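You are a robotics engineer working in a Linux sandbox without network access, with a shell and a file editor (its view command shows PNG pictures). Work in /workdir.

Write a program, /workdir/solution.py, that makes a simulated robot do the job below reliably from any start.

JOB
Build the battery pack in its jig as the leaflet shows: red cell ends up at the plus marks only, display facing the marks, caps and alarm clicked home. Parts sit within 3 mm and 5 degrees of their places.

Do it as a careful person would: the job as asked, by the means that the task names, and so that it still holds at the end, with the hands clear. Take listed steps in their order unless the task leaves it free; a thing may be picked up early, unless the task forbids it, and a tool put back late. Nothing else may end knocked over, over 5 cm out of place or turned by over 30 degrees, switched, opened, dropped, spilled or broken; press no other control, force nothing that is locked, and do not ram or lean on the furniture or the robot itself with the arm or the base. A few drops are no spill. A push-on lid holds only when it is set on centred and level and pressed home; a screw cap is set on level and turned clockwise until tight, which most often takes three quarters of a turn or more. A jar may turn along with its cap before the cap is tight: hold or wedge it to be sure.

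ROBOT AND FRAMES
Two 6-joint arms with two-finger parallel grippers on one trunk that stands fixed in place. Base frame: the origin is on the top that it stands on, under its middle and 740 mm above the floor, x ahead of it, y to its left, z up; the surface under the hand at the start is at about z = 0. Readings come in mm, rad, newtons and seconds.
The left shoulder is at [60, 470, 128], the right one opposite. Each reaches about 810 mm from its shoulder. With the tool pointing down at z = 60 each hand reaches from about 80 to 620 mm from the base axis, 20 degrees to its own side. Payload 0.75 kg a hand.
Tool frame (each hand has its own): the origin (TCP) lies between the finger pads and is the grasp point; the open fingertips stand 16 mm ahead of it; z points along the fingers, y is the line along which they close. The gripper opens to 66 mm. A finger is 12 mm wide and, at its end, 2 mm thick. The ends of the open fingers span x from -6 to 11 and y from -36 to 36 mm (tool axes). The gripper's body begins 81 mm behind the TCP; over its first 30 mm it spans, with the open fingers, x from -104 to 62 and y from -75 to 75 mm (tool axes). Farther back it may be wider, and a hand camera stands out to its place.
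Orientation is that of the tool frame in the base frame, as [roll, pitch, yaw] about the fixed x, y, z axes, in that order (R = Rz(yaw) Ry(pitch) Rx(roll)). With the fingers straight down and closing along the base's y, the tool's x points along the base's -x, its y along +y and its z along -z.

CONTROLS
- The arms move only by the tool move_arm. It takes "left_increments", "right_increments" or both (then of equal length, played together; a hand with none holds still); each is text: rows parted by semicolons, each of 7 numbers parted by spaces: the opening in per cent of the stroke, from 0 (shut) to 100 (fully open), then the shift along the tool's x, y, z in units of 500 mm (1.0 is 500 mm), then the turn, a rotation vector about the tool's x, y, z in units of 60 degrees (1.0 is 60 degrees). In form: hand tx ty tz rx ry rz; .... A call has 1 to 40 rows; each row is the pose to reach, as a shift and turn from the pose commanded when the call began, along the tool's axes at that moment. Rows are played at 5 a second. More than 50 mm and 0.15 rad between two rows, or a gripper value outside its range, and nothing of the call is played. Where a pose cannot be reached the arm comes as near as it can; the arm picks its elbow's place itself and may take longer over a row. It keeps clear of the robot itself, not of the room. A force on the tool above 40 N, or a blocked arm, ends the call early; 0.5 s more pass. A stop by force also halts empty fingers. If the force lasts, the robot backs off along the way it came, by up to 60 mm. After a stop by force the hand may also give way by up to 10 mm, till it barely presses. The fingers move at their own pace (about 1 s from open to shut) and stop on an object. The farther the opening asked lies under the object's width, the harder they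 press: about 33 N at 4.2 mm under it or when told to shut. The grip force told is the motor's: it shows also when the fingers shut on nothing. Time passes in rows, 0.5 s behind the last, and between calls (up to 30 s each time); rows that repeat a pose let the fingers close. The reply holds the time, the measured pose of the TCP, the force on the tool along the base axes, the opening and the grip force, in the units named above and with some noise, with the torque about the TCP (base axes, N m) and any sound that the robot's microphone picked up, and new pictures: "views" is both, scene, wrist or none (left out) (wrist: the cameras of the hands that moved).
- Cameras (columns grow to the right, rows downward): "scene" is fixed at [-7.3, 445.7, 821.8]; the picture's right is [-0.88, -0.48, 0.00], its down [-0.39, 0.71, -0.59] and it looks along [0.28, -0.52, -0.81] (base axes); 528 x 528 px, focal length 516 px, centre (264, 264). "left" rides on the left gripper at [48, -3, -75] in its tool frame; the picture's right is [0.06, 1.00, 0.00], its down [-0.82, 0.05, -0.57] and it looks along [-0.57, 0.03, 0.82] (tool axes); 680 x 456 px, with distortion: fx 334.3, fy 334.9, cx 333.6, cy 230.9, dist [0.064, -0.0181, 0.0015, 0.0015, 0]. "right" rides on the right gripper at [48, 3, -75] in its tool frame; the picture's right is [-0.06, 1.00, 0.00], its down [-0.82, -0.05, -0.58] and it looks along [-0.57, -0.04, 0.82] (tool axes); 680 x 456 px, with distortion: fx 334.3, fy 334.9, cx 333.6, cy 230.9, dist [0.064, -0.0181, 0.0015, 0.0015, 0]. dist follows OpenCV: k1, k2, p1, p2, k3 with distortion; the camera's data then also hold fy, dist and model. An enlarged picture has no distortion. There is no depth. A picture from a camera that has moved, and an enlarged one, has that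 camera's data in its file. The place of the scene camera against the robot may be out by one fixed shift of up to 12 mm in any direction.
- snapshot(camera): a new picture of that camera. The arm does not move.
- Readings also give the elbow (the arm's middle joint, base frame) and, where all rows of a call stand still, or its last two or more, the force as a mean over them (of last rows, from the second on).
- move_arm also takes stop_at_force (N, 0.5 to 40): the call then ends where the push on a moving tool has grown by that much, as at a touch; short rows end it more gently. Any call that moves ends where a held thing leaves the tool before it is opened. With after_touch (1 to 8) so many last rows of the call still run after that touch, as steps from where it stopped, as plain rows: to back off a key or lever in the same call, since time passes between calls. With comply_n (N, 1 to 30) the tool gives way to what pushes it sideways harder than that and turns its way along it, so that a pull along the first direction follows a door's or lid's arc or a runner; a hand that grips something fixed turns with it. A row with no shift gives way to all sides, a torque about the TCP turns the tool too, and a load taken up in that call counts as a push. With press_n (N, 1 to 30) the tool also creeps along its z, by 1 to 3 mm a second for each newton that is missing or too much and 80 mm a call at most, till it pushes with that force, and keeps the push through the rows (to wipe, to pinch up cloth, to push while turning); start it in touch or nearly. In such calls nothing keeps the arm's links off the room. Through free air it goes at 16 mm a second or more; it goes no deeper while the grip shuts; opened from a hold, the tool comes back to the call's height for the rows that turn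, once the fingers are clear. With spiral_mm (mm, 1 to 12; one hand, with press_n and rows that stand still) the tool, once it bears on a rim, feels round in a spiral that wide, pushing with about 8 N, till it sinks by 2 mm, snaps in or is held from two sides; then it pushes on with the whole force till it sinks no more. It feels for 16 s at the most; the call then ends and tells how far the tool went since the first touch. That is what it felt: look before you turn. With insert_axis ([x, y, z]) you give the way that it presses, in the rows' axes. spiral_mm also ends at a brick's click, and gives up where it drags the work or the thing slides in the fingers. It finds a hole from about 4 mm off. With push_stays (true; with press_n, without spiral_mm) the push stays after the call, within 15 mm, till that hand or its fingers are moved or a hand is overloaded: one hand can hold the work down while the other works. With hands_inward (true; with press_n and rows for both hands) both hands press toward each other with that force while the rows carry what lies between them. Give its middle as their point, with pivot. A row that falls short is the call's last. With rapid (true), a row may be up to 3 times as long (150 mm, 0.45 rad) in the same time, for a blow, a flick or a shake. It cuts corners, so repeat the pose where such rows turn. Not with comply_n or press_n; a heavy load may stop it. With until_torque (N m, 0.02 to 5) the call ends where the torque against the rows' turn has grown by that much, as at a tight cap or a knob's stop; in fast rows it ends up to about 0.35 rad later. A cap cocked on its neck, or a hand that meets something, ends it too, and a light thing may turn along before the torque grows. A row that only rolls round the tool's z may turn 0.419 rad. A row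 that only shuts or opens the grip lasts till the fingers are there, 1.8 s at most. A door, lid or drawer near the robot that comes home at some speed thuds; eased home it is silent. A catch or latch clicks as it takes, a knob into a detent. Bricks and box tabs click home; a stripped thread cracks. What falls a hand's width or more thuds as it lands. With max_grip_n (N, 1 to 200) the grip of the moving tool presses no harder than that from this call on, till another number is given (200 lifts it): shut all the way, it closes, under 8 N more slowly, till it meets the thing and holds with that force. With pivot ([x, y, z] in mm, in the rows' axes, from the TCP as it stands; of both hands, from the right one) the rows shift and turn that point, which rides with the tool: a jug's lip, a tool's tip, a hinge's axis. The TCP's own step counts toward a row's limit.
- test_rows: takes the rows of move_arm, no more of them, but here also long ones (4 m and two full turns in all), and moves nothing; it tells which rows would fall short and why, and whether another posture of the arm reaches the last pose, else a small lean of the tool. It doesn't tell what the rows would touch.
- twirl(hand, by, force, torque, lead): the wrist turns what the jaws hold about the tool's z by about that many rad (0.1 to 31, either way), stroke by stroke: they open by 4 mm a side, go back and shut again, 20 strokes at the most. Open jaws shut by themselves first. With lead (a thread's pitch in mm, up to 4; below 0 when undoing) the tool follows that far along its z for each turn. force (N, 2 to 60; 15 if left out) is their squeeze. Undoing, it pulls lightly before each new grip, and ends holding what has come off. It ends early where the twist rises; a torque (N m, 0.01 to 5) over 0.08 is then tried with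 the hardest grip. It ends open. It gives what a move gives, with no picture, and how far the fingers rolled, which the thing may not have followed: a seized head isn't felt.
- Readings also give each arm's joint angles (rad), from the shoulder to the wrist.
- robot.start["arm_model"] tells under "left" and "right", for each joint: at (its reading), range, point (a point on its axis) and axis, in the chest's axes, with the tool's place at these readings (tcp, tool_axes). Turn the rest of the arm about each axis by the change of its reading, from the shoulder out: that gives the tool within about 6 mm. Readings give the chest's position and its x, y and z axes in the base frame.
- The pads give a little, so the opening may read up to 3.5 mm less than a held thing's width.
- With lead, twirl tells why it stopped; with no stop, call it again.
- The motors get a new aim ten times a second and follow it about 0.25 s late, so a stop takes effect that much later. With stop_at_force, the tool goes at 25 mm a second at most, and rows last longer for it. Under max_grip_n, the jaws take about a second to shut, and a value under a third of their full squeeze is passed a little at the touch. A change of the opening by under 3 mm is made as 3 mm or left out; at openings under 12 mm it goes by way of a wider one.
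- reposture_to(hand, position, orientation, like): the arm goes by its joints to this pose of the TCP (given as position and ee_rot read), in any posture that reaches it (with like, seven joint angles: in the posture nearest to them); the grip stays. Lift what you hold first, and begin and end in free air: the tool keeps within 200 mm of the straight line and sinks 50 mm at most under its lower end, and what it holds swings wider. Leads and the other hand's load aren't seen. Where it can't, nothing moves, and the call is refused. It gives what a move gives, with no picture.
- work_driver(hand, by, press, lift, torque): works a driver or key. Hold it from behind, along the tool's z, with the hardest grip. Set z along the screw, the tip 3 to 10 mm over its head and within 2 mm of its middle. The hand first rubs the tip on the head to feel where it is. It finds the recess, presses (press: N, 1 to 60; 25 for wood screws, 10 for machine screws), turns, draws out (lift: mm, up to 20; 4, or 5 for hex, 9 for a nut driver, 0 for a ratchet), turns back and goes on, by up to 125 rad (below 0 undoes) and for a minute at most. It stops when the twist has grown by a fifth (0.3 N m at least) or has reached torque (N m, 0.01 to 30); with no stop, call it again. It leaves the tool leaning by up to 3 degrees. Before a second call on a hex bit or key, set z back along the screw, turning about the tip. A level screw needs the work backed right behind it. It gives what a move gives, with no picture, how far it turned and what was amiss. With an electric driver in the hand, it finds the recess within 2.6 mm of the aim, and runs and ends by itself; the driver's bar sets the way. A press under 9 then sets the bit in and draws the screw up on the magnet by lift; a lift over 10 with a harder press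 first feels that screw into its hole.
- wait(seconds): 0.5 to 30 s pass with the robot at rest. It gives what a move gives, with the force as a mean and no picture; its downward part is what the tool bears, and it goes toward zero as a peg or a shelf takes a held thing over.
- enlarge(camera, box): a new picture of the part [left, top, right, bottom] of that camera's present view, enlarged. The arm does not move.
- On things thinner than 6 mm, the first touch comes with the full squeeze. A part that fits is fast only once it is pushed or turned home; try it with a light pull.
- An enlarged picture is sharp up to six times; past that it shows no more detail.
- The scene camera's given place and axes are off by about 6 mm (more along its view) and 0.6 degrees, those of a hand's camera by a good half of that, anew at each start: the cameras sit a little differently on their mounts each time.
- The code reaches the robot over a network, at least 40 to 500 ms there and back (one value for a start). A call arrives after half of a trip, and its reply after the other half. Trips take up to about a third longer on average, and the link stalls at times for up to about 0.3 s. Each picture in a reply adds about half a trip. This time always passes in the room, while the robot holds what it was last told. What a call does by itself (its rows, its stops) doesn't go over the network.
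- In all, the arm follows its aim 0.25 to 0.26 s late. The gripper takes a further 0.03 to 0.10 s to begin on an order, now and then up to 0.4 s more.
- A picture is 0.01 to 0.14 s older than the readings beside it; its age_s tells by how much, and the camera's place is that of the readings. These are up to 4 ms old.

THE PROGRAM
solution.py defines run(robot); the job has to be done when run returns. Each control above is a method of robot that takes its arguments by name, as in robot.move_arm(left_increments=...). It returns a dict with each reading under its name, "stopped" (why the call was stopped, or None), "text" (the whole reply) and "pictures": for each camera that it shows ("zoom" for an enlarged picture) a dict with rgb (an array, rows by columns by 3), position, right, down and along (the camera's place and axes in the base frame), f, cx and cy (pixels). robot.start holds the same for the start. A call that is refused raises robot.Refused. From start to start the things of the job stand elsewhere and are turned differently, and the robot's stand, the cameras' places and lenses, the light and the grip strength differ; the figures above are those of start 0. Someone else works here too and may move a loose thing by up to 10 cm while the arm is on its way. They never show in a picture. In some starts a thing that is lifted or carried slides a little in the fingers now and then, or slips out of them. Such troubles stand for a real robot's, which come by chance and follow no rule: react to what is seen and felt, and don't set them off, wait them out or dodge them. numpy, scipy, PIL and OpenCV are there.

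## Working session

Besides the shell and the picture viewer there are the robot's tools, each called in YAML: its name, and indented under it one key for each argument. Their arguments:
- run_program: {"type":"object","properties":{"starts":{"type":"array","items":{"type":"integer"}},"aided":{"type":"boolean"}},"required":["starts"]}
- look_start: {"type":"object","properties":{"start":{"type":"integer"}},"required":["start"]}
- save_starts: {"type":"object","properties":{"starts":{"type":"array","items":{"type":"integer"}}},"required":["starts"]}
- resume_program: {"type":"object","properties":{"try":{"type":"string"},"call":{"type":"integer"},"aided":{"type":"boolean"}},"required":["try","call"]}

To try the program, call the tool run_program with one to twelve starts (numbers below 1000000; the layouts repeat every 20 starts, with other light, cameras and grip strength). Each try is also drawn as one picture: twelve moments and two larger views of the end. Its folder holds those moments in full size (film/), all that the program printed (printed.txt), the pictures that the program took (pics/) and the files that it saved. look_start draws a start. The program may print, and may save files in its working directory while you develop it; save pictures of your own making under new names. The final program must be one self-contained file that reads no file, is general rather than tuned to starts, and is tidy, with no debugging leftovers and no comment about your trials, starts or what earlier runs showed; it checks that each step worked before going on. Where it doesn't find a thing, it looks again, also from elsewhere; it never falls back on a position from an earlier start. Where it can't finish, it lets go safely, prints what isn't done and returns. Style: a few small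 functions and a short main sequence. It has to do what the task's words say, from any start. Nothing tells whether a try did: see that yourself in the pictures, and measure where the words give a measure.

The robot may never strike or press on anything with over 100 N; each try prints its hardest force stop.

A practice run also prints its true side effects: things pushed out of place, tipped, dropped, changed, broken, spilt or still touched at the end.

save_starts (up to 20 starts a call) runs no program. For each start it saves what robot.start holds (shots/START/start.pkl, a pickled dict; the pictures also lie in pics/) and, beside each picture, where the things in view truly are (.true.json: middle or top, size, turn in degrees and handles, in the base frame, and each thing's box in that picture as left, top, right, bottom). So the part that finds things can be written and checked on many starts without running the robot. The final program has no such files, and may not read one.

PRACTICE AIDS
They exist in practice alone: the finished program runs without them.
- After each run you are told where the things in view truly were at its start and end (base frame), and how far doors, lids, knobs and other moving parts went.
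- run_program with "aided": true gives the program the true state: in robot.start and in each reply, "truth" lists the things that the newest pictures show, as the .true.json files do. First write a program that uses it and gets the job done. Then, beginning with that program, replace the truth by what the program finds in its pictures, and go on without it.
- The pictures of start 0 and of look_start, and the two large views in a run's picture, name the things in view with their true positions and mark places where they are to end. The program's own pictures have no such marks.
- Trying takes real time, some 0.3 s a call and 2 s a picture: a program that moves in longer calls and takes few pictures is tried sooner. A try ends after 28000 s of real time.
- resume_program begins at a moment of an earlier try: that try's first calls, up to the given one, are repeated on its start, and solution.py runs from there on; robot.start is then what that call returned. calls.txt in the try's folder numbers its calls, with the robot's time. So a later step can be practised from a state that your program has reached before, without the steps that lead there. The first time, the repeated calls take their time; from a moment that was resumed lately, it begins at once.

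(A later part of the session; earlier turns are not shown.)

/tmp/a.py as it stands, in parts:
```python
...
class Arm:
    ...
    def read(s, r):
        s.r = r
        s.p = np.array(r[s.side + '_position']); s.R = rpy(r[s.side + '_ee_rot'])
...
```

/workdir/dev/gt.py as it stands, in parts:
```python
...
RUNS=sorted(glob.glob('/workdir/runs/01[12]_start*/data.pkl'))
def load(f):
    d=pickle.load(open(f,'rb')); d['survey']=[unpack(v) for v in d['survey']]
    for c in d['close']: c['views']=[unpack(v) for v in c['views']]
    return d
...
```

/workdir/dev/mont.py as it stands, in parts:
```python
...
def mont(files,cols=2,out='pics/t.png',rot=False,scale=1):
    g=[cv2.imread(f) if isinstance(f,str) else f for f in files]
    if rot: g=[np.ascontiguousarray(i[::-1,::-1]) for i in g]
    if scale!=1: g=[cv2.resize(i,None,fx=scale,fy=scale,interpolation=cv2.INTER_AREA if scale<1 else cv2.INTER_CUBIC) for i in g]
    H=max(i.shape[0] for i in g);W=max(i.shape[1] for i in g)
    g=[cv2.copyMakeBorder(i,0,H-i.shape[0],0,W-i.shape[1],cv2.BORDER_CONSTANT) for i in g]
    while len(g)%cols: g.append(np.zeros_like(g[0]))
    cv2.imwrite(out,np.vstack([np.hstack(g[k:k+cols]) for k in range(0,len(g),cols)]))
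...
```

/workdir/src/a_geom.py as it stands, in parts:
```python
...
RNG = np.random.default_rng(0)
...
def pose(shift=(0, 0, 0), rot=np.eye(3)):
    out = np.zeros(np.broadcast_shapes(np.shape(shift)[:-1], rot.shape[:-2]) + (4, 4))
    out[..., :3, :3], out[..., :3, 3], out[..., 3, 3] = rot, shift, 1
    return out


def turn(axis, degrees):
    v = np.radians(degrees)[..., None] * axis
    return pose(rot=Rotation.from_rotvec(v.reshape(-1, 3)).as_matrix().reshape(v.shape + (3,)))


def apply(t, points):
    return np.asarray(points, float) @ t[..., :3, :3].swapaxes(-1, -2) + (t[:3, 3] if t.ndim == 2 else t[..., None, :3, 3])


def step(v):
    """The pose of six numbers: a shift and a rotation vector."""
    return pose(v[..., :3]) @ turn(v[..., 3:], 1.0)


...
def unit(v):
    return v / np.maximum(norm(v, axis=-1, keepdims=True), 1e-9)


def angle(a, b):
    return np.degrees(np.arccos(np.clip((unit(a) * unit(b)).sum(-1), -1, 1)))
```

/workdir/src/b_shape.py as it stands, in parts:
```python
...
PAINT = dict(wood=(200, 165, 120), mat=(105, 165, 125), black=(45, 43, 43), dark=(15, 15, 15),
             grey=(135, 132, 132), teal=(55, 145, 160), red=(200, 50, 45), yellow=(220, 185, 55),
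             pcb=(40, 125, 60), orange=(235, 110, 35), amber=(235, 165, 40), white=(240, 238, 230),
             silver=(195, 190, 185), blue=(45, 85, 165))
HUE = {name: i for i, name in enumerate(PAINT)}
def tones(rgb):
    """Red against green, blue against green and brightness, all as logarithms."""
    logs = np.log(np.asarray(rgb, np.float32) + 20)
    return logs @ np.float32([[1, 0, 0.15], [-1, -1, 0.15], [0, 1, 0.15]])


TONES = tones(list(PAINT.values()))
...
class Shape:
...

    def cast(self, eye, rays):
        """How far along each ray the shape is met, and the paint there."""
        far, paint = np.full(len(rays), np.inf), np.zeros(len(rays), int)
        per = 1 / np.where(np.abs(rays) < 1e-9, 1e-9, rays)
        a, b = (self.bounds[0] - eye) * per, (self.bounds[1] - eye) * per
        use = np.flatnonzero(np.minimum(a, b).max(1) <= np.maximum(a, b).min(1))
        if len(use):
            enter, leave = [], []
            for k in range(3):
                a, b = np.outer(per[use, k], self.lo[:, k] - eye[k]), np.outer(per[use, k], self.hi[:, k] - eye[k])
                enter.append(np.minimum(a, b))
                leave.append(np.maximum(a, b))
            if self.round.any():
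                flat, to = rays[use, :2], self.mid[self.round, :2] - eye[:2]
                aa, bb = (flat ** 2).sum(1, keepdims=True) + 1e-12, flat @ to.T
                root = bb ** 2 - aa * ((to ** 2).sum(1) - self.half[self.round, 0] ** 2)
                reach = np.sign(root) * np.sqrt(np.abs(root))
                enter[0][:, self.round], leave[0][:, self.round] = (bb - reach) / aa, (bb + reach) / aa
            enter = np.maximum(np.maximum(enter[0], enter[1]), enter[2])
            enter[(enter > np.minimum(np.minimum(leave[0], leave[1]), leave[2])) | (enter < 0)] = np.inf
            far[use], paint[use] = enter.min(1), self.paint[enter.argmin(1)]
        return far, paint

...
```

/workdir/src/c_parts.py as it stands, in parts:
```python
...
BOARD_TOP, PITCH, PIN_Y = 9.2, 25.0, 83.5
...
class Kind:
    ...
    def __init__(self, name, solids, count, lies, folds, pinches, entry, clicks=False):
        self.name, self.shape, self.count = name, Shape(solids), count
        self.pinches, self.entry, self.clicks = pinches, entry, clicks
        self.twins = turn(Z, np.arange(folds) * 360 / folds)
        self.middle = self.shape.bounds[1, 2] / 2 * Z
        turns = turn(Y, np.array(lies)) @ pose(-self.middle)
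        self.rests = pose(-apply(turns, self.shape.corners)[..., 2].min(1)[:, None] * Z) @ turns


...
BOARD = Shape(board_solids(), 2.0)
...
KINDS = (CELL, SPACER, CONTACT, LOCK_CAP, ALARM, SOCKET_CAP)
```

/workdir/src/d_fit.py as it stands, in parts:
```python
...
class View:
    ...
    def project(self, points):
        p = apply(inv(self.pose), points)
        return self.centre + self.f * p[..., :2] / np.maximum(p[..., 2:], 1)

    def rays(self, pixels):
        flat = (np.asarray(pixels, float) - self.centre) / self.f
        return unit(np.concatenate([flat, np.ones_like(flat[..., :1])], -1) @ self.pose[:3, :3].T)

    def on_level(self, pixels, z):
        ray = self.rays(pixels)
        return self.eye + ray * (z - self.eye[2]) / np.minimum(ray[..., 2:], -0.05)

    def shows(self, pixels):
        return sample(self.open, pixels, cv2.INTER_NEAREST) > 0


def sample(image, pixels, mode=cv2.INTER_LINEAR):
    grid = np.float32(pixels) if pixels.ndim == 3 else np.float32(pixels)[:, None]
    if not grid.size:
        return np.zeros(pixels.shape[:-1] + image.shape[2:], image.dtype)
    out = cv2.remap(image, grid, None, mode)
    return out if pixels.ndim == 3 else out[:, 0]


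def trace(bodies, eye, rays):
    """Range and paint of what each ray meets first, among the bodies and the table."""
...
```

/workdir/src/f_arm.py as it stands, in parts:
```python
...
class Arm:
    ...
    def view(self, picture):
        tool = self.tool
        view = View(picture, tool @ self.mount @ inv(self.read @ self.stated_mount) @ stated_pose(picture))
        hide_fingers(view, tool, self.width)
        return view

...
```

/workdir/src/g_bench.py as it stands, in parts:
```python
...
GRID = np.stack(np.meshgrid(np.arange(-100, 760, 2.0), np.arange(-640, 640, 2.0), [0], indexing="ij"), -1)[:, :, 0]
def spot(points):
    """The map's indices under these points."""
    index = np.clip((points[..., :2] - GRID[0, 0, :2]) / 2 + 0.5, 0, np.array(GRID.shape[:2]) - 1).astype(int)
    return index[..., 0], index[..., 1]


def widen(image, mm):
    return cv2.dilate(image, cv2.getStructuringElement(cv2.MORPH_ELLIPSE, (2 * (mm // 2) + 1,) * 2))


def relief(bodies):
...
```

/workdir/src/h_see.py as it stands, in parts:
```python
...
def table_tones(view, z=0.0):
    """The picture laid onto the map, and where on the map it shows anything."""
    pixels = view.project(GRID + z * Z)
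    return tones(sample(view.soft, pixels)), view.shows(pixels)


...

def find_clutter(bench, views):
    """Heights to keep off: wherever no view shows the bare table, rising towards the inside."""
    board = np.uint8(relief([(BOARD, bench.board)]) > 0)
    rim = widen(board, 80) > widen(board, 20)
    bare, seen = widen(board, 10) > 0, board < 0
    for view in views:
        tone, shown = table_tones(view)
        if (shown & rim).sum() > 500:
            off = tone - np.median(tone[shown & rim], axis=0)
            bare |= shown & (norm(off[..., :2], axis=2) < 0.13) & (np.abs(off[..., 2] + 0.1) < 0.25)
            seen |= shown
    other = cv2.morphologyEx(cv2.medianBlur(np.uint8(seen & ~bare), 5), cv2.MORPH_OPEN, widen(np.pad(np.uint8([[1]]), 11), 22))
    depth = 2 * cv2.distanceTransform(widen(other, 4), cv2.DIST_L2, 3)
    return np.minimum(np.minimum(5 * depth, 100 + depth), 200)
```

```bash
cd /workdir && cat > dev/cols.py <<'E'
__name__='x'
exec(open('/workdir/dev/gt.py').read())
G=pickle.load(open('dev/gt.pkl','rb')); KK={k.name:k for k in KINDS}
S={p:[] for p in PAINT}; WB=[]
for f in RUNS:
    d=load(f); bodies=[(KK[n].shape,at) for n,at,sh,t in G[f]]+[(BOARD,d['board'])]
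    for i,v in enumerate(d['survey']+[v for c in d['close'] for v in c['views']]):
        h,w=v.open.shape; st=2 if i<10 else 4
        g=np.dstack(np.meshgrid(np.arange(0,w,st),np.arange(0,h,st))); rays=v.rays(g.reshape(-1,2))
        far,paint=trace(bodies,v.eye,rays); pt=v.eye+rays*np.minimum(far,1e4)[:,None]
        ok=(v.open[::st,::st]>0).ravel()&(np.abs(pt[:,0]-270)<190)&(np.abs(pt[:,1])<300)
        P=np.uint8(paint.reshape(g.shape[:2])); k=np.ones((3,3) if i<10 else (5,5))
        ok&=(cv2.erode(P,k)==cv2.dilate(P,k)).ravel()
        c=v.soft[::st,::st].reshape(-1,3); gr=ok&(paint<2)
        if gr.sum()<200: continue
        gain=np.exp(np.median(np.log((c[gr]+1)/np.array(list(PAINT.values()))[paint[gr]]),0))
        WB.append((f[14:25],i,*gain,(paint[gr]==1).mean()))
        for n,j in HUE.items():
            x=c[ok&(paint==j)]/gain
            if len(x): S[n].append(x[RNG.choice(len(x),min(len(x),60))])
S={n:np.concatenate(s) for n,s in S.items() if s}
pickle.dump(S,open('dev/cols.pkl','wb'))
for n,s in S.items(): print(n,len(s),np.median(s,0),np.median(tones(s),0),tones(PAINT[n]),np.percentile(tones(s),[10,90],axis=0).T.ravel())
for w in WB[:30]: print(w[:2],np.array(w[2:]))
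im=np.full((800,1600,3),255,np.uint8)
for n,s in S.items():
    t=tones(s[RNG.choice(len(s),1500)]); col=tuple(int(x) for x in (PAINT[n][::-1] if n!='white' else (255,0,255)))
    for a in t:
        cv2.circle(im,(int(400+a[0]*270),int(400-a[1]*270)),1,col,-1); cv2.circle(im,(int(1200+a[0]*270),int(800-(a[2]-1.3)*600)),1,col,-1)
cv2.imwrite('pics/t.png',im)
E
time python dev/cols.py
```

```text
wood 11057 [192.77 168.56 120.97] [ 0.11 -0.29  2.33] [ 0.17 -0.28  2.33] [ 0.04  0.17 -0.33 -0.25  2.22  2.4 ]
mat 12720 [106.89 162.18 123.59] [-0.36 -0.24  2.25] [-0.39 -0.24  2.25] [-0.4  -0.29 -0.25 -0.21  2.16  2.31]
black 10010 [50.06 52.76 47.69] [-0.03 -0.07  1.91] [0.03 0.   1.87] [-0.09  0.02 -0.12 -0.03  1.58  2.14]
dark 559 [35.22 41.89 46.4 ] [-0.22  0.28  1.85] [0.  0.  1.6] [-0.3   0.81 -0.75  0.38  1.59  2.01]
grey 10797 [112.74 121.01 110.58] [-0.08 -0.08  2.21] [0.02 0.   2.26] [-0.16 -0.03 -0.14 -0.06  1.9   2.41]
teal 6331 [50.04 99.71 89.74] [-0.54 -0.08  2.06] [-0.79  0.09  2.19] [-0.63 -0.36 -0.12 -0.03  1.97  2.17]
red 5064 [206.52  73.91  60.13] [ 0.86 -0.16  2.15] [ 1.15 -0.07  2.07] [ 0.64  1.02 -0.24 -0.11  1.93  2.3 ]
yellow 6551 [178.41 155.99  41.05] [ 0.11 -0.99  2.18] [ 0.16 -1.01  2.27] [ 0.01  0.2  -1.28 -0.69  1.92  2.39]
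pcb 6157 [ 66.93 151.48  84.37] [-0.68 -0.5   2.14] [-0.88 -0.59  2.02] [-0.76 -0.42 -0.53 -0.36  2.09  2.24]
orange 6177 [218.62 135.52  48.88] [ 0.47 -0.72  2.23] [ 0.67 -0.86  2.16] [ 0.28  0.62 -0.93 -0.5   1.92  2.33]
amber 3538 [189.31 144.82  34.79] [ 0.25 -1.1   2.17] [ 0.32 -1.13  2.23] [ 0.15  0.34 -1.48 -0.8   1.96  2.31]
white 2018 [164.34 172.57 151.61] [-0.07 -0.12  2.34] [ 0.01 -0.03  2.5 ] [-0.12 -0.02 -0.18 -0.08  2.1   2.49]
silver 5921 [192.24 193.74 167.9 ] [-0.04 -0.13  2.4 ] [ 0.02 -0.02  2.41] [-0.13  0.03 -0.24 -0.06  2.12  2.57]
blue 3281 [ 66.26 119.31 183.85] [-0.45  0.38  2.21] [-0.48  0.57  2.11] [-0.52 -0.33  0.3   0.42  1.98  2.27]
('011_start2/', 0) [0.82 0.7  0.72 0.91]
('011_start2/', 1) [0.9  0.83 0.83 0.59]
('011_start2/', 2) [0.86 0.76 0.78 0.58]
('011_start2/', 3) [0.89 0.83 0.85 0.35]
('011_start2/', 4) [0.84 0.79 0.81 0.59]
('011_start2/', 5) [0.94 0.8  0.84 1.  ]
('011_start2/', 6) [1.14 0.99 1.06 0.63]
('011_start2/', 7) [0.94 0.85 0.87 0.67]
('011_start2/', 8) [1.01 0.89 0.94 0.43]
('011_start2/', 9) [0.95 0.84 0.86 0.67]
('011_start2/', 10) [0.77 0.74 0.74 0.21]
('011_start2/', 11) [0.82 0.77 0.78 0.25]
('011_start2/', 12) [0.81 0.79 0.78 0.  ]
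('011_start2/', 13) [0.82 0.79 0.8  0.  ]
('011_start2/', 14) [0.76 0.64 0.67 1.  ]
('011_start2/', 15) [0.79 0.68 0.71 1.  ]
('011_start2/', 16) [0.87 0.72 0.76 1.  ]
('011_start2/', 17) [0.8  0.67 0.71 1.  ]
('011_start2/', 18) [0.78 0.66 0.69 1.  ]
('011_start2/', 19) [0.95 0.8  0.84 1.  ]
('011_start2/', 20) [0.88 0.82 0.84 0.32]
('011_start2/', 21) [0.89 0.81 0.82 0.49]
('011_start4/', 0) [0.97 0.88 0.97 0.91]
('011_start4/', 1) [1.02 0.97 1.08 0.58]
('011_start4/', 2) [1.06 0.99 1.1  0.58]
('011_start4/', 3) [1.16 1.15 1.29 0.37]
('011_start4/', 4) [1.09 1.09 1.22 0.58]
('011_start4/', 5) [0.8  0.72 0.77 1.  ]
('011_start4/', 6) [0.95 0.88 0.97 0.63]
('011_start4/', 7) [1.07 0.98 1.07 0.68]
real	0m29.255s
user	0m38.474s
sys	0m2.018s
```

View /workdir/pics/t.png

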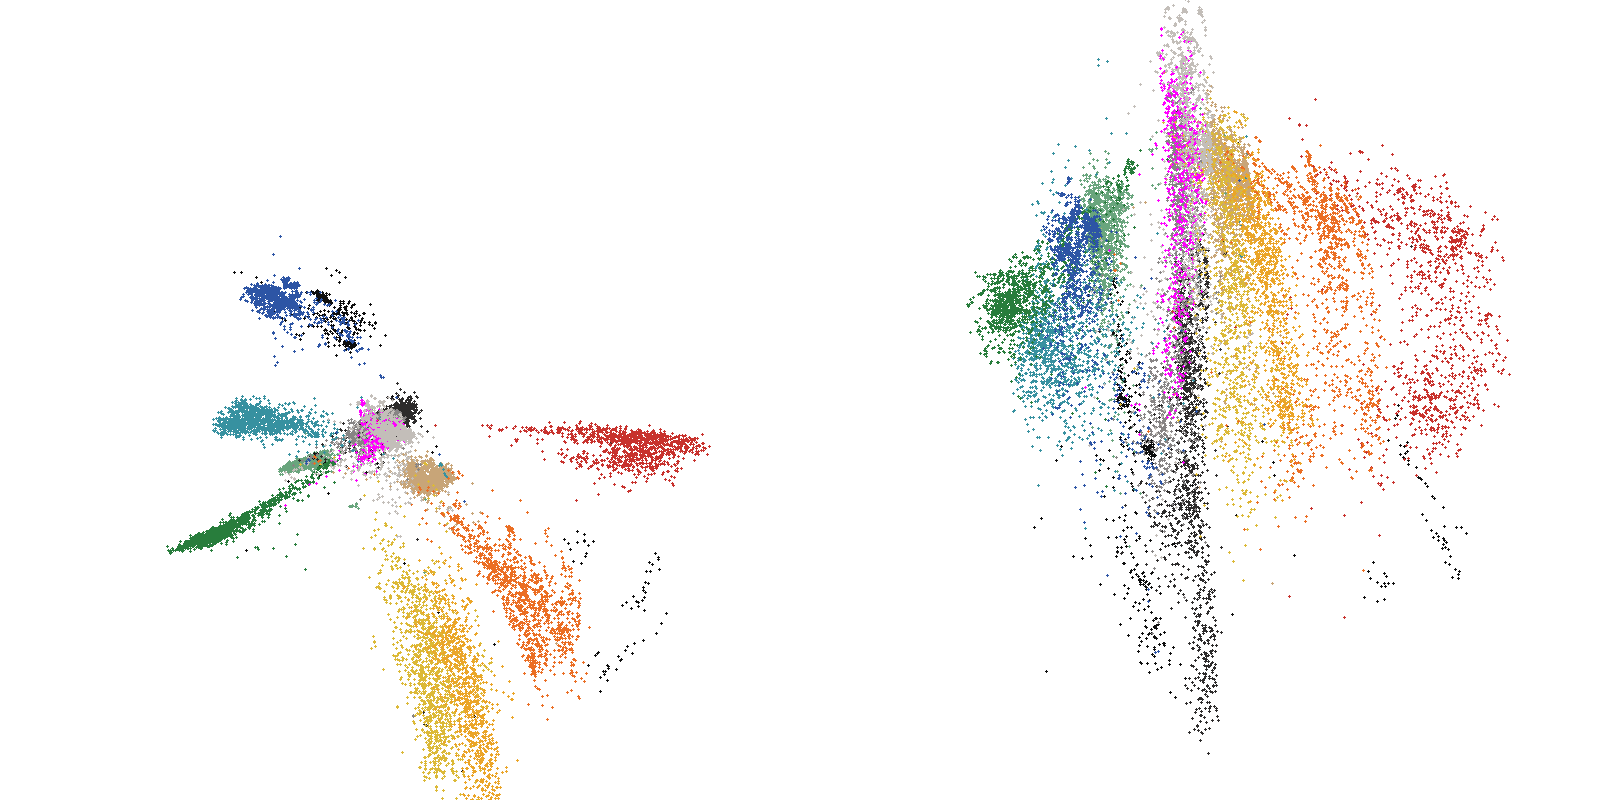

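```bash
cd /workdir && python - <<'E'
__name__='x'
exec(open('/workdir/dev/gt.py').read())
ims=[]
for f in RUNS:
    d=load(f)
    for c in d['close']:
        if c['t']['name']=='socket cap' or (c['t']['name']=='lock cap' and c['t']['tilt']>10):
            for v in c['views']: ims.append(cv2.resize(v.rgb[:,:,::-1],(300,201),interpolation=cv2.INTER_AREA))
mont(ims,cols=6)
E
```

```text
(no output)
```

View /workdir/pics/t.png

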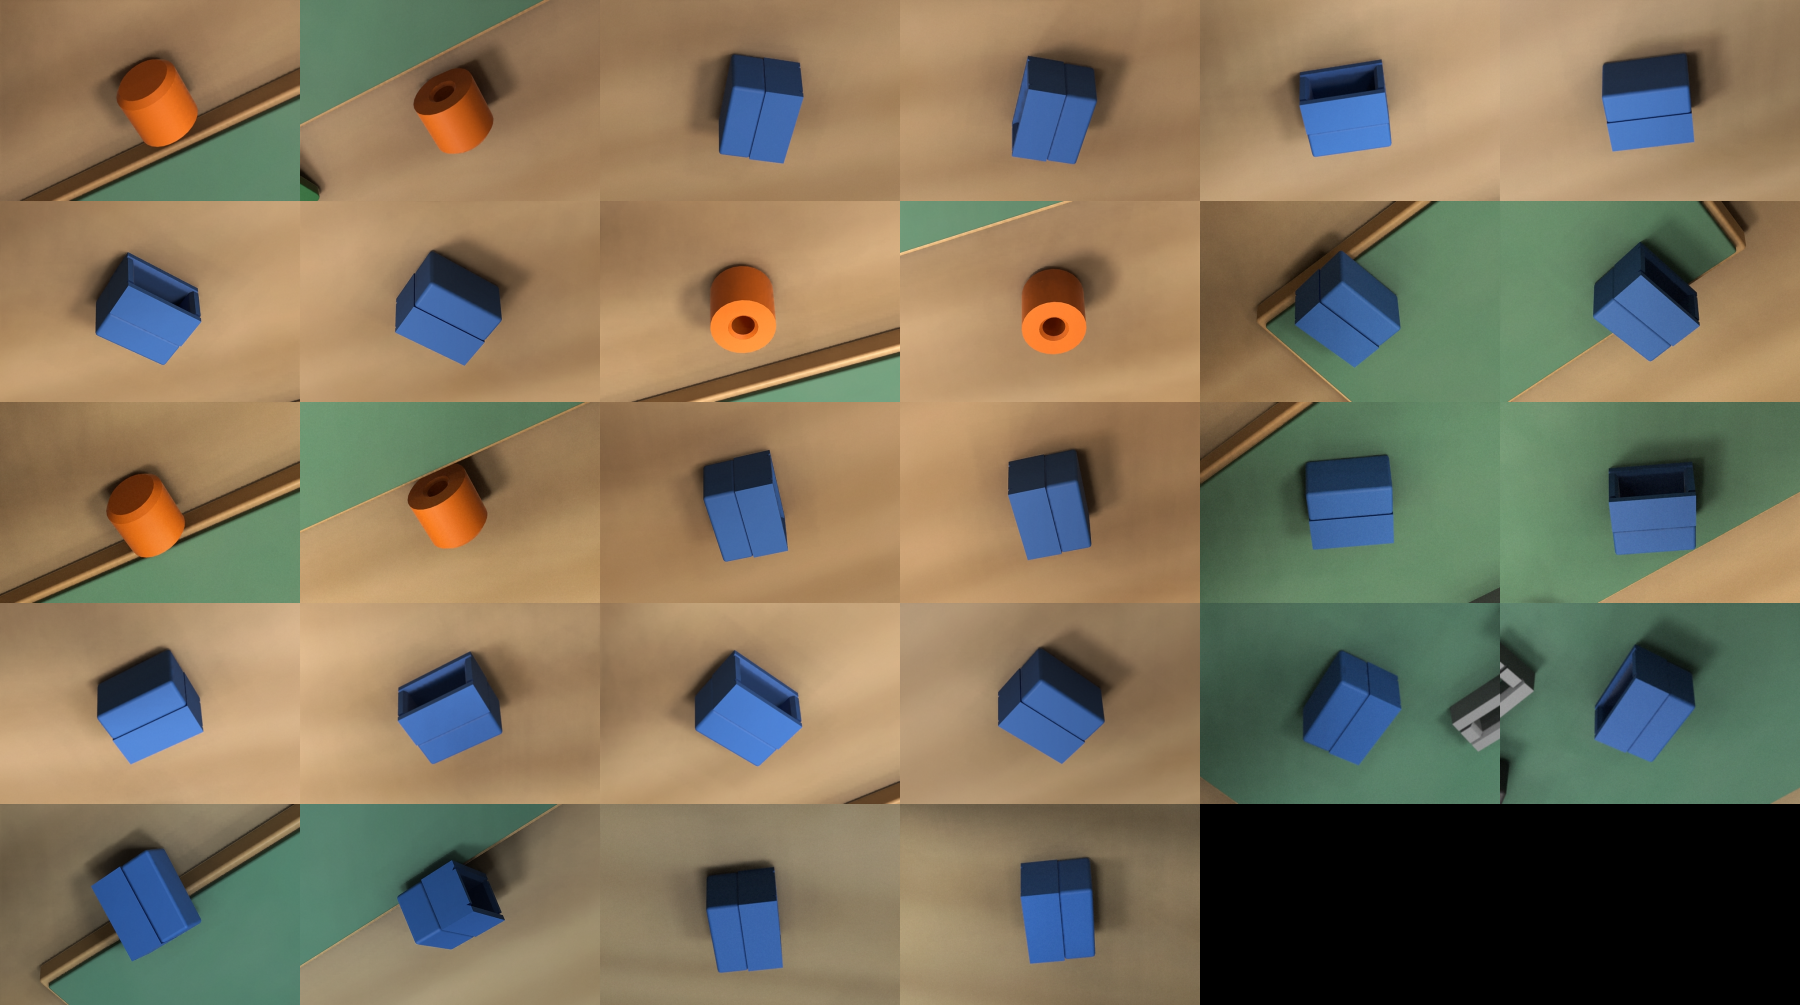

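```bash
cd /workdir && python - <<'E'
import re
s=open('src/b_shape.py').read()
old=s[s.index('PAINT = '):s.index('HUE = ')]
new='''PAINT = dict(wood=(202, 169, 134), mat=(112, 162, 137), black=(52, 52, 52), dark=(15, 15, 15),
             grey=(122, 122, 122), white=(215, 215, 210), silver=(198, 192, 186), teal=(50, 105, 108),
             red=(205, 68, 62), yellow=(190, 157, 46), pcb=(68, 148, 92), orange=(225, 125, 50),
             amber=(200, 145, 40), blue=(62, 108, 190))
'''
s=s.replace(old,new)
s=s.replace('''    def cast(self, eye, rays):''','''    def skin(self, count):
        """Points spread over the outside, with their normals and paints."""
        points = RNG.uniform(self.bounds[0] - 0.5, self.bounds[1] + 0.5, (150 * count, 3))
        gaps = self.gaps(points)
        near = np.flatnonzero(np.abs(gaps.min(1) - 0.25) < 0.25)[:count]
        points, gaps = points[near], gaps[near]
        normals = unit(np.transpose([self.gaps(points + 0.01 * axis).min(1) - gaps.min(1) for axis in (X, Y, Z)]))
        return points - 0.5 * normals, normals, self.paint[gaps.argmin(1)]

    def cast(self, eye, rays):''')
open('src/b_shape.py','w').write(s)
s=open('src/c_parts.py').read()
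s=s.replace('''        self.twins = turn''','''        self.skin = self.shape.skin(400)
        self.twins = turn''')
open('src/c_parts.py','w').write(s)
s=open('src/h_see.py').read()
s=s[:s.index('def find_clutter')].rstrip()+'\n'
open('src/h_see.py','w').write(s)
E
cat > src/i_recognise.py <<'E'


# ---------------------------------------------------------------- recognising the parts

def likeness(rgb):
    """How like each paint these colours are, against the paint that they are most like."""
    strength = norm(TONES[:, :2], axis=1)
    out = unit(TONES[:, :2] + 1e-4)
    off = tones(rgb)[..., None, :] - TONES
    miss = np.stack([(off[..., :2] * out).sum(-1), (off[..., :2] * out[:, ::-1] * (1, -1)).sum(-1), off[..., 2]], -1)
    spread = np.c_[0.04 + 0.2 * strength, 0.04 + 0.06 * strength, 0.18 + 0 * strength]
    odds = -4 * np.log1p(((miss / spread) ** 2).sum(-1) / 6) - 0.5 * np.log(spread.prod(1))
    return np.float32(np.exp(odds - odds.max(-1, keepdims=True)))


class Evidence:
    """For every second pixel of a view, how much it speaks for each paint rather than for the bare bench."""

    def __init__(self, bench, view):
        self.view, rgb = view, view.soft[::2, ::2]
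        self.pixels = np.dstack(np.meshgrid(*map(np.arange, rgb.shape[1::-1]))) * 2
        ground = view.on_level(self.pixels, 0)
        on_mat = (np.abs(apply(inv(bench.board), ground) - BOARD.mid[0]) < BOARD.half[0])[..., :2].all(2)
        self.shown = view.open[::2, ::2] > 0
        clear = self.shown & (bench.clutter[spot(ground)] == 0) & (np.abs(ground - (270, 0, 0)) < (230, 400, 1)).all(2)
        gain = (rgb + 1) / np.where(on_mat[..., None], PAINT["mat"], PAINT["wood"])
        self.like = likeness(rgb / np.median(gain[clear if clear.sum() > 500 else self.shown], axis=0))
        bare = np.maximum(self.like[..., HUE["wood"]], self.like[..., HUE["mat"]])[..., None]
        self.votes = (self.like - 0.5 * bare - 0.25) * (self.shown & (bench.clutter[spot(ground)] == 0))[..., None]

    def explain(self, shape, at):
        """Lets a known body account for the pixels that it covers."""
        for lo, hi, paint in zip(shape.lo, shape.hi, shape.paint):
            corners = apply(at, np.array(np.meshgrid(*zip(lo, hi))).reshape(3, -1).T)
            if paint != HUE["mat"] and apply(inv(self.view.pose), corners)[:, 2].min() > 20:
                outline = cv2.convexHull(np.int32(np.rint(self.view.project(corners) / 2)))
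                covered = widen(cv2.fillConvexPoly(np.zeros_like(self.shown, np.uint8), outline, 1), 2) > 0
                alike = norm(TONES[:, :2] - TONES[paint, :2], axis=1) < 0.25
                self.votes[covered] = np.maximum(self.votes[covered], 0) * ~alike


def support(kind, poses, evidence, count=400):
    """The evidence for a part at each of these poses, and how much of it could have been seen."""
    points, normals, paints = (column[:count] for column in kind.skin)
    points, normals = apply(poses, points), normals @ poses[:, :3, :3].swapaxes(1, 2)
    total, seen = 0, 0
    for one in evidence:
        facing = np.maximum(normals @ unit(one.view.eye - points[:, 0])[..., None], 0)[..., 0]
        column, row = np.clip(one.view.project(points) / 2 + 0.5, 0, one.pixels[-1, -1] / 2).astype(int).transpose(2, 0, 1)
        votes = one.votes[row, column, paints]
        total, seen = total + (facing * votes).mean(1), seen + (facing * (votes != 0)).mean(1)
    return total, seen


def draw_poses(kind, evidence, count):
    """Resting poses that put some point of the part on some pixel of its main paint."""
    points, _, paints = kind.skin
    main = np.bincount(paints).argmax()
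    poses = turn(Z, RNG.uniform(0, 360, count)) @ RNG.choice(kind.rests, count)
    point = apply(poses, RNG.choice(points[paints == main], count)[:, None])[:, 0]
    level = point[:, 2:] + RNG.uniform(0, 2 * BOARD_TOP, (count, 1))
    for one, k in zip(evidence, np.array_split(np.arange(count), len(evidence))):
        weight = cv2.erode(np.maximum(one.votes[..., main], 0), np.ones((2, 2))).ravel() ** 2 + 1e-9
        pixels = RNG.choice(one.pixels.reshape(-1, 2), len(k), p=weight / weight.sum())
        poses[k, :3, 3] += one.view.on_level(pixels, level[k]) - point[k]
    return poses


def improve(kind, poses, evidence, keeps=(40, 40, 30, 30, 20, 20, 12, 12, 8, 8, 6, 6, 4, 4)):
    """Jiggles the most promising poses towards more evidence. Gives them best first."""
    size = kind.shape.bounds[1] - kind.shape.bounds[0]
    sigma = np.r_[2 + size / 8, 200 / np.maximum(size[[1, 2, 1]], size[[2, 0, 0]]) + 3]
    score = support(kind, poses, evidence, 60)[0]
    for keep, scale in zip(keeps, np.geomspace(1, 0.15, len(keeps))):
        jiggle = RNG.normal(size=(keep, 30, 6)) * sigma * scale * (RNG.random((keep, 30, 6)) < 0.5)
        jiggle[:, 0] = 0
        tries = poses[np.argsort(-score)[:keep], None] @ pose(kind.middle) @ step(jiggle) @ pose(-kind.middle)
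        tilt = angle(tries[..., None, 2, :3], kind.rests[:, 2, :3]).min(-1)
        scores = support(kind, tries.reshape(-1, 4, 4), evidence, int(60 / scale))[0].reshape(keep, -1)
        scores *= 1 - (tilt / 80) ** 2
        poses, score = tries[np.arange(keep), scores.argmax(1)], scores.max(1)
    return poses[np.argsort(-score)]


def find_clutter(bench, evidence):
    """Heights to keep off: wherever the views show something wide that is not the bare table."""
    bare, shown = 0, 0
    for one in evidence:
        pixels = one.view.project(GRID)
        shown = shown + one.view.shows(pixels)
        bare = bare + one.view.shows(pixels) * sample(one.like[..., HUE["wood"]], pixels / 2)
    other = np.uint8(bare < 0.3 * shown) > widen(np.uint8(relief([(BOARD, bench.board)]) > 0), 10)
    other = cv2.morphologyEx(cv2.medianBlur(np.uint8(other), 5), cv2.MORPH_OPEN, widen(np.pad(np.uint8([[1]]), 11), 22))
    depth = 2 * cv2.distanceTransform(widen(other, 4), cv2.DIST_L2, 3)
    return np.minimum(12 * depth, np.clip(1.6 * depth, 90, 200))
E
cat > dev/rec.py <<'E'
__name__='x'
exec(open('/workdir/dev/gt.py').read())
class B(Bench):
    def __init__(s,d): s.board,s.parts,s.clutter=d['board'],[],relief([])
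ims=[]
for f in RUNS[:6]:
    d=load(f); b=B(d); t0=time.time()
    ev=[Evidence(b,v) for v in d['survey']]
    b.clutter=find_clutter(b,ev); print(time.time()-t0)
    acc=0;n=0
    for v in d['survey']:
        px=v.project(GRID); sh=v.shows(px)[...,None]; acc=acc+sample(v.soft,px)*sh; n=n+sh
    im=np.uint8(acc/np.maximum(n,1))[:,:,::-1].copy()
    for lv,c in((1,(0,0,255)),(89,(0,255,255))):
        cv2.drawContours(im,cv2.findContours(np.uint8(b.clutter>lv),cv2.RETR_LIST,cv2.CHAIN_APPROX_NONE)[0],-1,c,1)
    cv2.circle(im,(320,50),21,(255,0,0))
    for t in d['truth']:
        if t['name']=='shirt tub':
            c=apply(d['W']@pose(t['centre'])@turn(Z,t['yaw']),np.array([(1,1,0),(1,-1,0),(-1,-1,0),(-1,1,0)])*np.array(t['size'])/2)
            cv2.polylines(im,[np.int32((c[:,1::-1]-GRID[0,0,1::-1])/2)],True,(255,0,0))
    ims.append(im)
mont(ims,cols=3,rot=True)
E
python dev/rec.py
```

```text
1.5155422687530518
1.543318510055542
1.4397022724151611
1.4686064720153809
1.387294054031372
1.4159698486328125
```

View /workdir/pics/t.png

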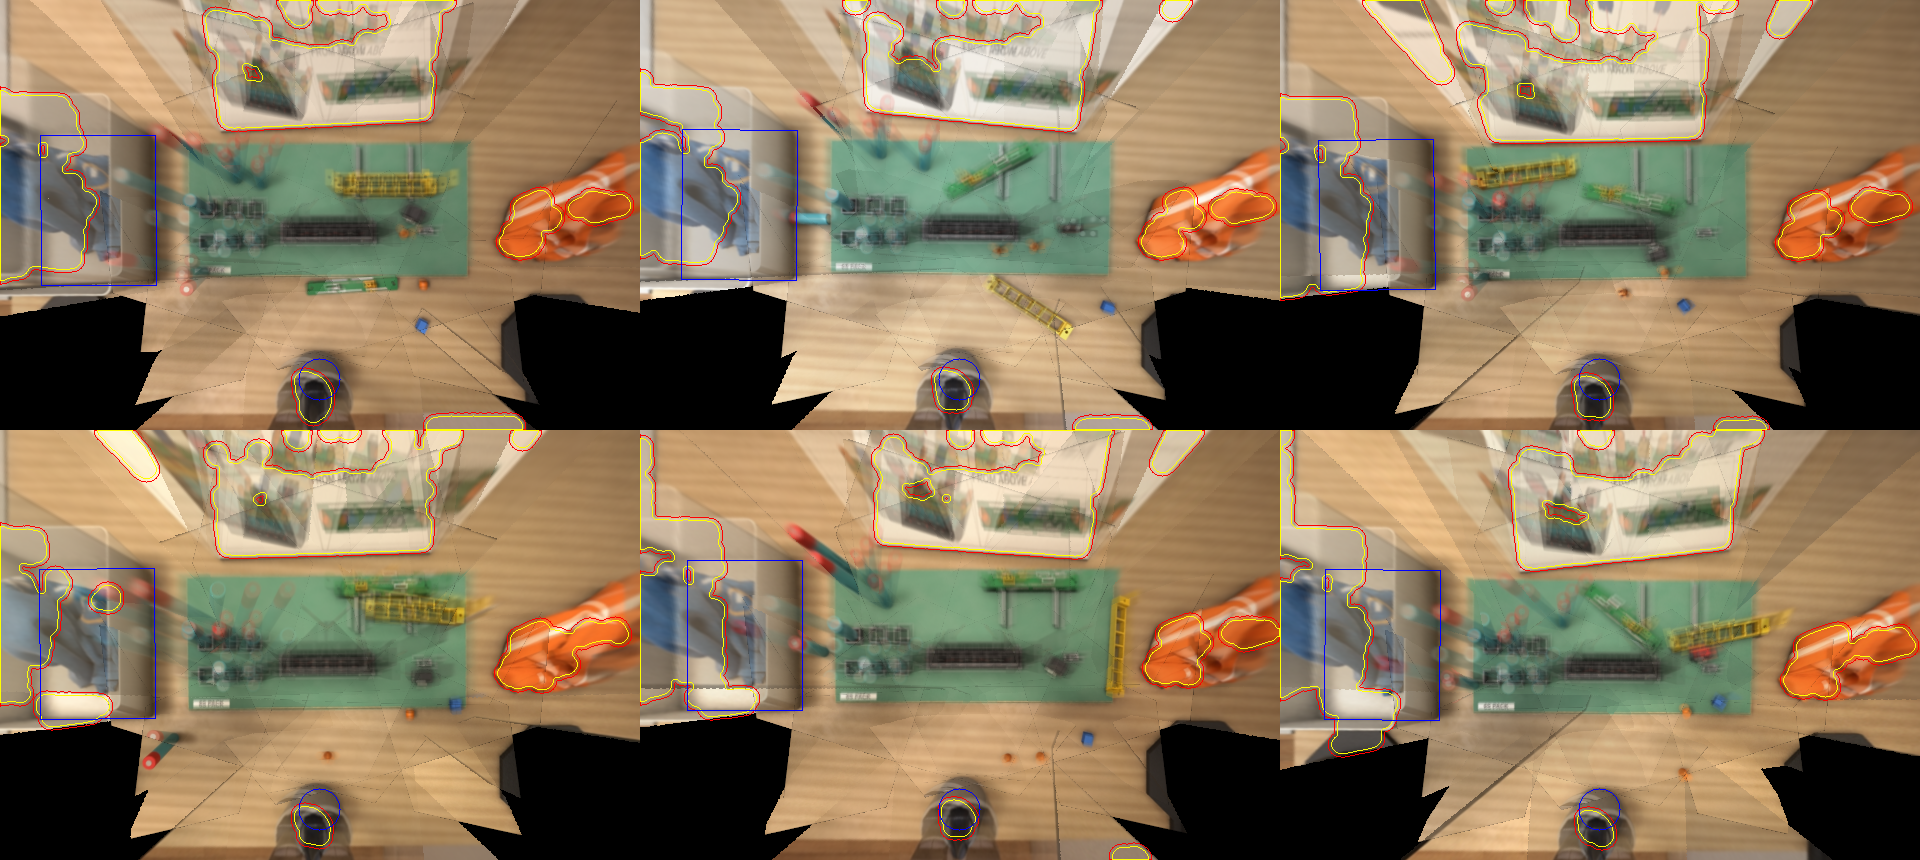

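```bash
cd /workdir && cat > dev/rec.py <<'E'
__name__='x'
exec(open('/workdir/dev/gt.py').read())
for f in RUNS[:8]:
    d=load(f); t=[t for t in d['truth'] if t['name']=='shirt tub'][0]; c=apply(d['W'],t['centre'])
    board = np.uint8(relief([(BOARD, d['board'])]) > 0); rim = widen(board, 60) > widen(board, 16)
    wall=(np.abs(GRID[...,0]-c[0])<120)&(np.abs(GRID[...,1]-c[1]+95)<15)
    print(f[14:25],t['centre'],t['yaw'])
    for i,v in enumerate(d['survey']):
        tone,sh=table_tones(v)
        if (sh&wall).sum()>300 and (sh&rim).sum()>300:
            m=np.median(tone[sh&rim],0); print('  ',i,m,np.percentile(tone[sh&wall]-m,[10,50,90],axis=0).T.ravel(),'| wood',np.percentile(tone[sh&rim]-m,[10,90],axis=0).T.ravel())
E
python dev/rec.py | head -40
```

```text
011_start2/ [332.0, 435.0, 43.0] 180.0
   0 [ 0.19 -0.26  2.26] [-0.07 -0.05 -0.03  0.03  0.05  0.07 -0.33 -0.22 -0.13] | wood [-0.1   0.02 -0.03  0.15 -0.16  0.12]
   3 [ 0.19 -0.26  2.25] [-0.08 -0.06 -0.03  0.04  0.07  0.08 -0.23 -0.12 -0.05] | wood [-0.1   0.02 -0.05  0.15 -0.09  0.13]
   4 [ 0.18 -0.25  2.24] [-0.07 -0.05 -0.02  0.02  0.05  0.06 -0.33 -0.2  -0.13] | wood [-0.09  0.03 -0.04  0.14 -0.17  0.12]
   6 [ 0.18 -0.24  2.3 ] [-0.58 -0.04  0.01  0.    0.05  0.21 -0.37 -0.27 -0.18] | wood [-0.33  0.03 -0.05  0.16 -0.2   0.14]
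011_start4/ [332.0, 437.0, 43.0] 180.0
   0 [ 0.15 -0.21  2.33] [-0.08 -0.05  0.01  0.03  0.07  0.1  -0.38 -0.22 -0.12] | wood [-0.1   0.02 -0.03  0.16 -0.14  0.08]
   3 [ 0.13 -0.19  2.39] [-0.08 -0.05  0.02 -0.    0.07  0.1  -0.3  -0.14 -0.05] | wood [-0.12  0.03 -0.05  0.15 -0.14  0.11]
   4 [ 0.13 -0.2   2.38] [-0.06 -0.03  0.01  0.01  0.05  0.08 -0.34 -0.18 -0.08] | wood [-0.03  0.02 -0.03  0.07 -0.11  0.06]
   6 [ 0.15 -0.22  2.25] [-0.52 -0.02  0.02 -0.01  0.04  0.23 -0.36 -0.28 -0.15] | wood [-0.33  0.03 -0.04  0.16 -0.2   0.11]
012_start10 [332.0, 435.0, 43.0] 180.0
   0 [ 0.06 -0.1   2.38] [ 0.04  0.06  0.08 -0.14 -0.1  -0.08 -0.38 -0.25 -0.17] | wood [-0.01  0.12 -0.18  0.01 -0.25  0.07]
   3 [ 0.14 -0.2   2.27] [-0.06 -0.04 -0.01 -0.02  0.02  0.04 -0.27 -0.14 -0.05] | wood [-0.09  0.03 -0.08  0.11 -0.12  0.13]
   4 [ 0.15 -0.23  2.27] [-0.06 -0.04 -0.   -0.01  0.03  0.05 -0.34 -0.21 -0.12] | wood [-0.1   0.03 -0.05  0.14 -0.21  0.13]
   6 [ 0.13 -0.17  2.33] [-0.47  0.03  0.09 -0.1  -0.05  0.12 -0.42 -0.32 -0.24] | wood [-0.06  0.08 -0.12  0.08 -0.3   0.1 ]
012_start13 [332.0, 435.0, 43.0] -180.0
   0 [ 0.2  -0.31  2.29] [-0.07 -0.05 -0.02  0.03  0.06  0.09 -0.32 -0.2  -0.11] | wood [-0.1   0.01 -0.02  0.17 -0.14  0.1 ]
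   3 [ 0.19 -0.29  2.28] [-0.09 -0.06 -0.02  0.02  0.07  0.09 -0.26 -0.13 -0.04] | wood [-0.07  0.01 -0.05  0.11 -0.11  0.09]
   4 [ 0.19 -0.29  2.27] [-0.07 -0.05 -0.02  0.02  0.05  0.08 -0.31 -0.18 -0.09] | wood [-0.02  0.02 -0.03  0.05 -0.13  0.08]
   6 [ 0.18 -0.29  2.31] [-0.59 -0.03  0.41 -0.02  0.16  0.24 -0.39 -0.3   0.  ] | wood [-0.36  0.02 -0.04  0.18 -0.27  0.08]
012_start21 [332.0, 435.0, 43.0] -180.0
   0 [ 0.2  -0.3   2.32] [-0.07 -0.04  0.29  0.03  0.07  0.16 -0.32 -0.19 -0.09] | wood [-0.12  0.02 -0.03  0.16 -0.14  0.11]
   3 [ 0.2  -0.28  2.31] [-0.09 -0.06 -0.02  0.03  0.07  0.09 -0.27 -0.14 -0.05] | wood [-0.11  0.02 -0.04  0.15 -0.15  0.11]
   4 [ 0.19 -0.28  2.29] [-0.07 -0.04  0.    0.02  0.06  0.09 -0.29 -0.16 -0.07] | wood [-0.04  0.02 -0.04  0.06 -0.13  0.06]
   6 [ 0.2  -0.28  2.29] [-0.62 -0.04  0.01 -0.02  0.05  0.22 -0.39 -0.29 -0.2 ] | wood [-0.12  0.02 -0.05  0.15 -0.2   0.12]
012_start3/ [332.0, 435.0, 43.0] -180.0
   0 [ 0.17 -0.25  2.29] [-0.07 -0.05 -0.02  0.03  0.06  0.09 -0.33 -0.21 -0.13] | wood [-0.11  0.02 -0.03  0.16 -0.16  0.12]
   3 [ 0.17 -0.24  2.29] [-0.08 -0.06 -0.03  0.03  0.07  0.09 -0.25 -0.13 -0.05] | wood [-0.1   0.02 -0.05  0.15 -0.09  0.12]
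   4 [ 0.15 -0.22  2.25] [-0.06 -0.04 -0.01  0.01  0.04  0.06 -0.3  -0.17 -0.08] | wood [-0.1   0.03 -0.05  0.14 -0.13  0.14]
   6 [ 0.18 -0.29  2.33] [-0.63 -0.05  0.02  0.01  0.06  0.23 -0.37 -0.28 -0.22] | wood [-0.17  0.03 -0.05  0.16 -0.21  0.11]
012_start32 [332.0, 385.0, 43.0] -180.0
   0 [ 0.19 -0.24  2.23] [-0.09 -0.05 -0.02  0.03  0.07  0.11 -0.25 -0.14 -0.01] | wood [-0.1   0.02 -0.04  0.04 -0.17  0.05]
   3 [ 0.18 -0.22  2.3 ] [-0.07 -0.05  0.   -0.    0.06  0.1  -0.2  -0.08  0.01] | wood [-0.12  0.03 -0.03  0.16 -0.17  0.07]
   4 [ 0.18 -0.23  2.31] [-0.07 -0.04  0.    0.01  0.05  0.09 -0.28 -0.15 -0.06] | wood [-0.04  0.02 -0.03  0.04 -0.16  0.07]
   6 [ 0.16 -0.24  2.35] [-0.48 -0.01  0.02 -0.02  0.03  0.2  -0.34 -0.26 -0.19] | wood [-0.12  0.03 -0.03  0.17 -0.18  0.07]
012_start39 [332.0, 435.0, 43.0] 180.0
   0 [ 0.15 -0.22  2.38] [-0.06 -0.04 -0.01  0.01  0.04  0.06 -0.33 -0.21 -0.13] | wood [-0.11  0.03 -0.04  0.15 -0.17  0.12]
   3 [ 0.15 -0.21  2.33] [-0.08 -0.06 -0.01  0.01  0.06  0.08 -0.23 -0.12 -0.04] | wood [-0.1   0.02 -0.06  0.14 -0.09  0.13]
   4 [ 0.15 -0.21  2.34] [-0.07 -0.04 -0.01 -0.    0.03  0.05 -0.32 -0.18 -0.1 ] | wood [-0.1   0.03 -0.05  0.14 -0.17  0.11]
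   6 [ 0.15 -0.2   2.31] [-0.51 -0.02  0.03 -0.03  0.01  0.17 -0.38 -0.27 -0.2 ] | wood [-0.1   0.03 -0.07  0.13 -0.17  0.13]
```

```bash
cd /workdir && cat > dev/rec.py <<'E'
__name__='x'
exec(open('/workdir/dev/gt.py').read())
import warnings; warnings.simplefilter('ignore')
ims=[]
for f in RUNS[:6]:
    d=load(f)
    board = np.uint8(relief([(BOARD, d['board'])]) > 0); 
    near=(widen(board, 100) > widen(board, 16))
    offs=[]
    for i,v in enumerate(d['survey']):
        tone,sh=table_tones(v)
        w=sh&near&(norm(tone[...,:2]-(0.17,-0.25),axis=2)<0.15)
        if w.sum()>500:
            o=tone-np.median(tone[w],0); o[~sh]=np.nan; offs.append(o)
    o=np.array(offs); D=np.abs(o[...,0]-o[...,1])+np.abs(o[...,0]+o[...,1])*0.5+0.4*np.maximum(-o[...,2]-0.05,0)
    o=np.sort(D,0); n=(~np.isnan(D)).sum(0); m=np.take_along_axis(o,(n*0.3).astype(int)[None],0)[0]
    m=cv2.medianBlur(np.uint8(np.clip(np.nan_to_num(m)*1000,0,255)),7)
    ims.append(cv2.applyColorMap(m,cv2.COLORMAP_JET))
mont(ims,cols=3,rot=True)
E
python dev/rec.py | head -40
```

```text
(no output)
```

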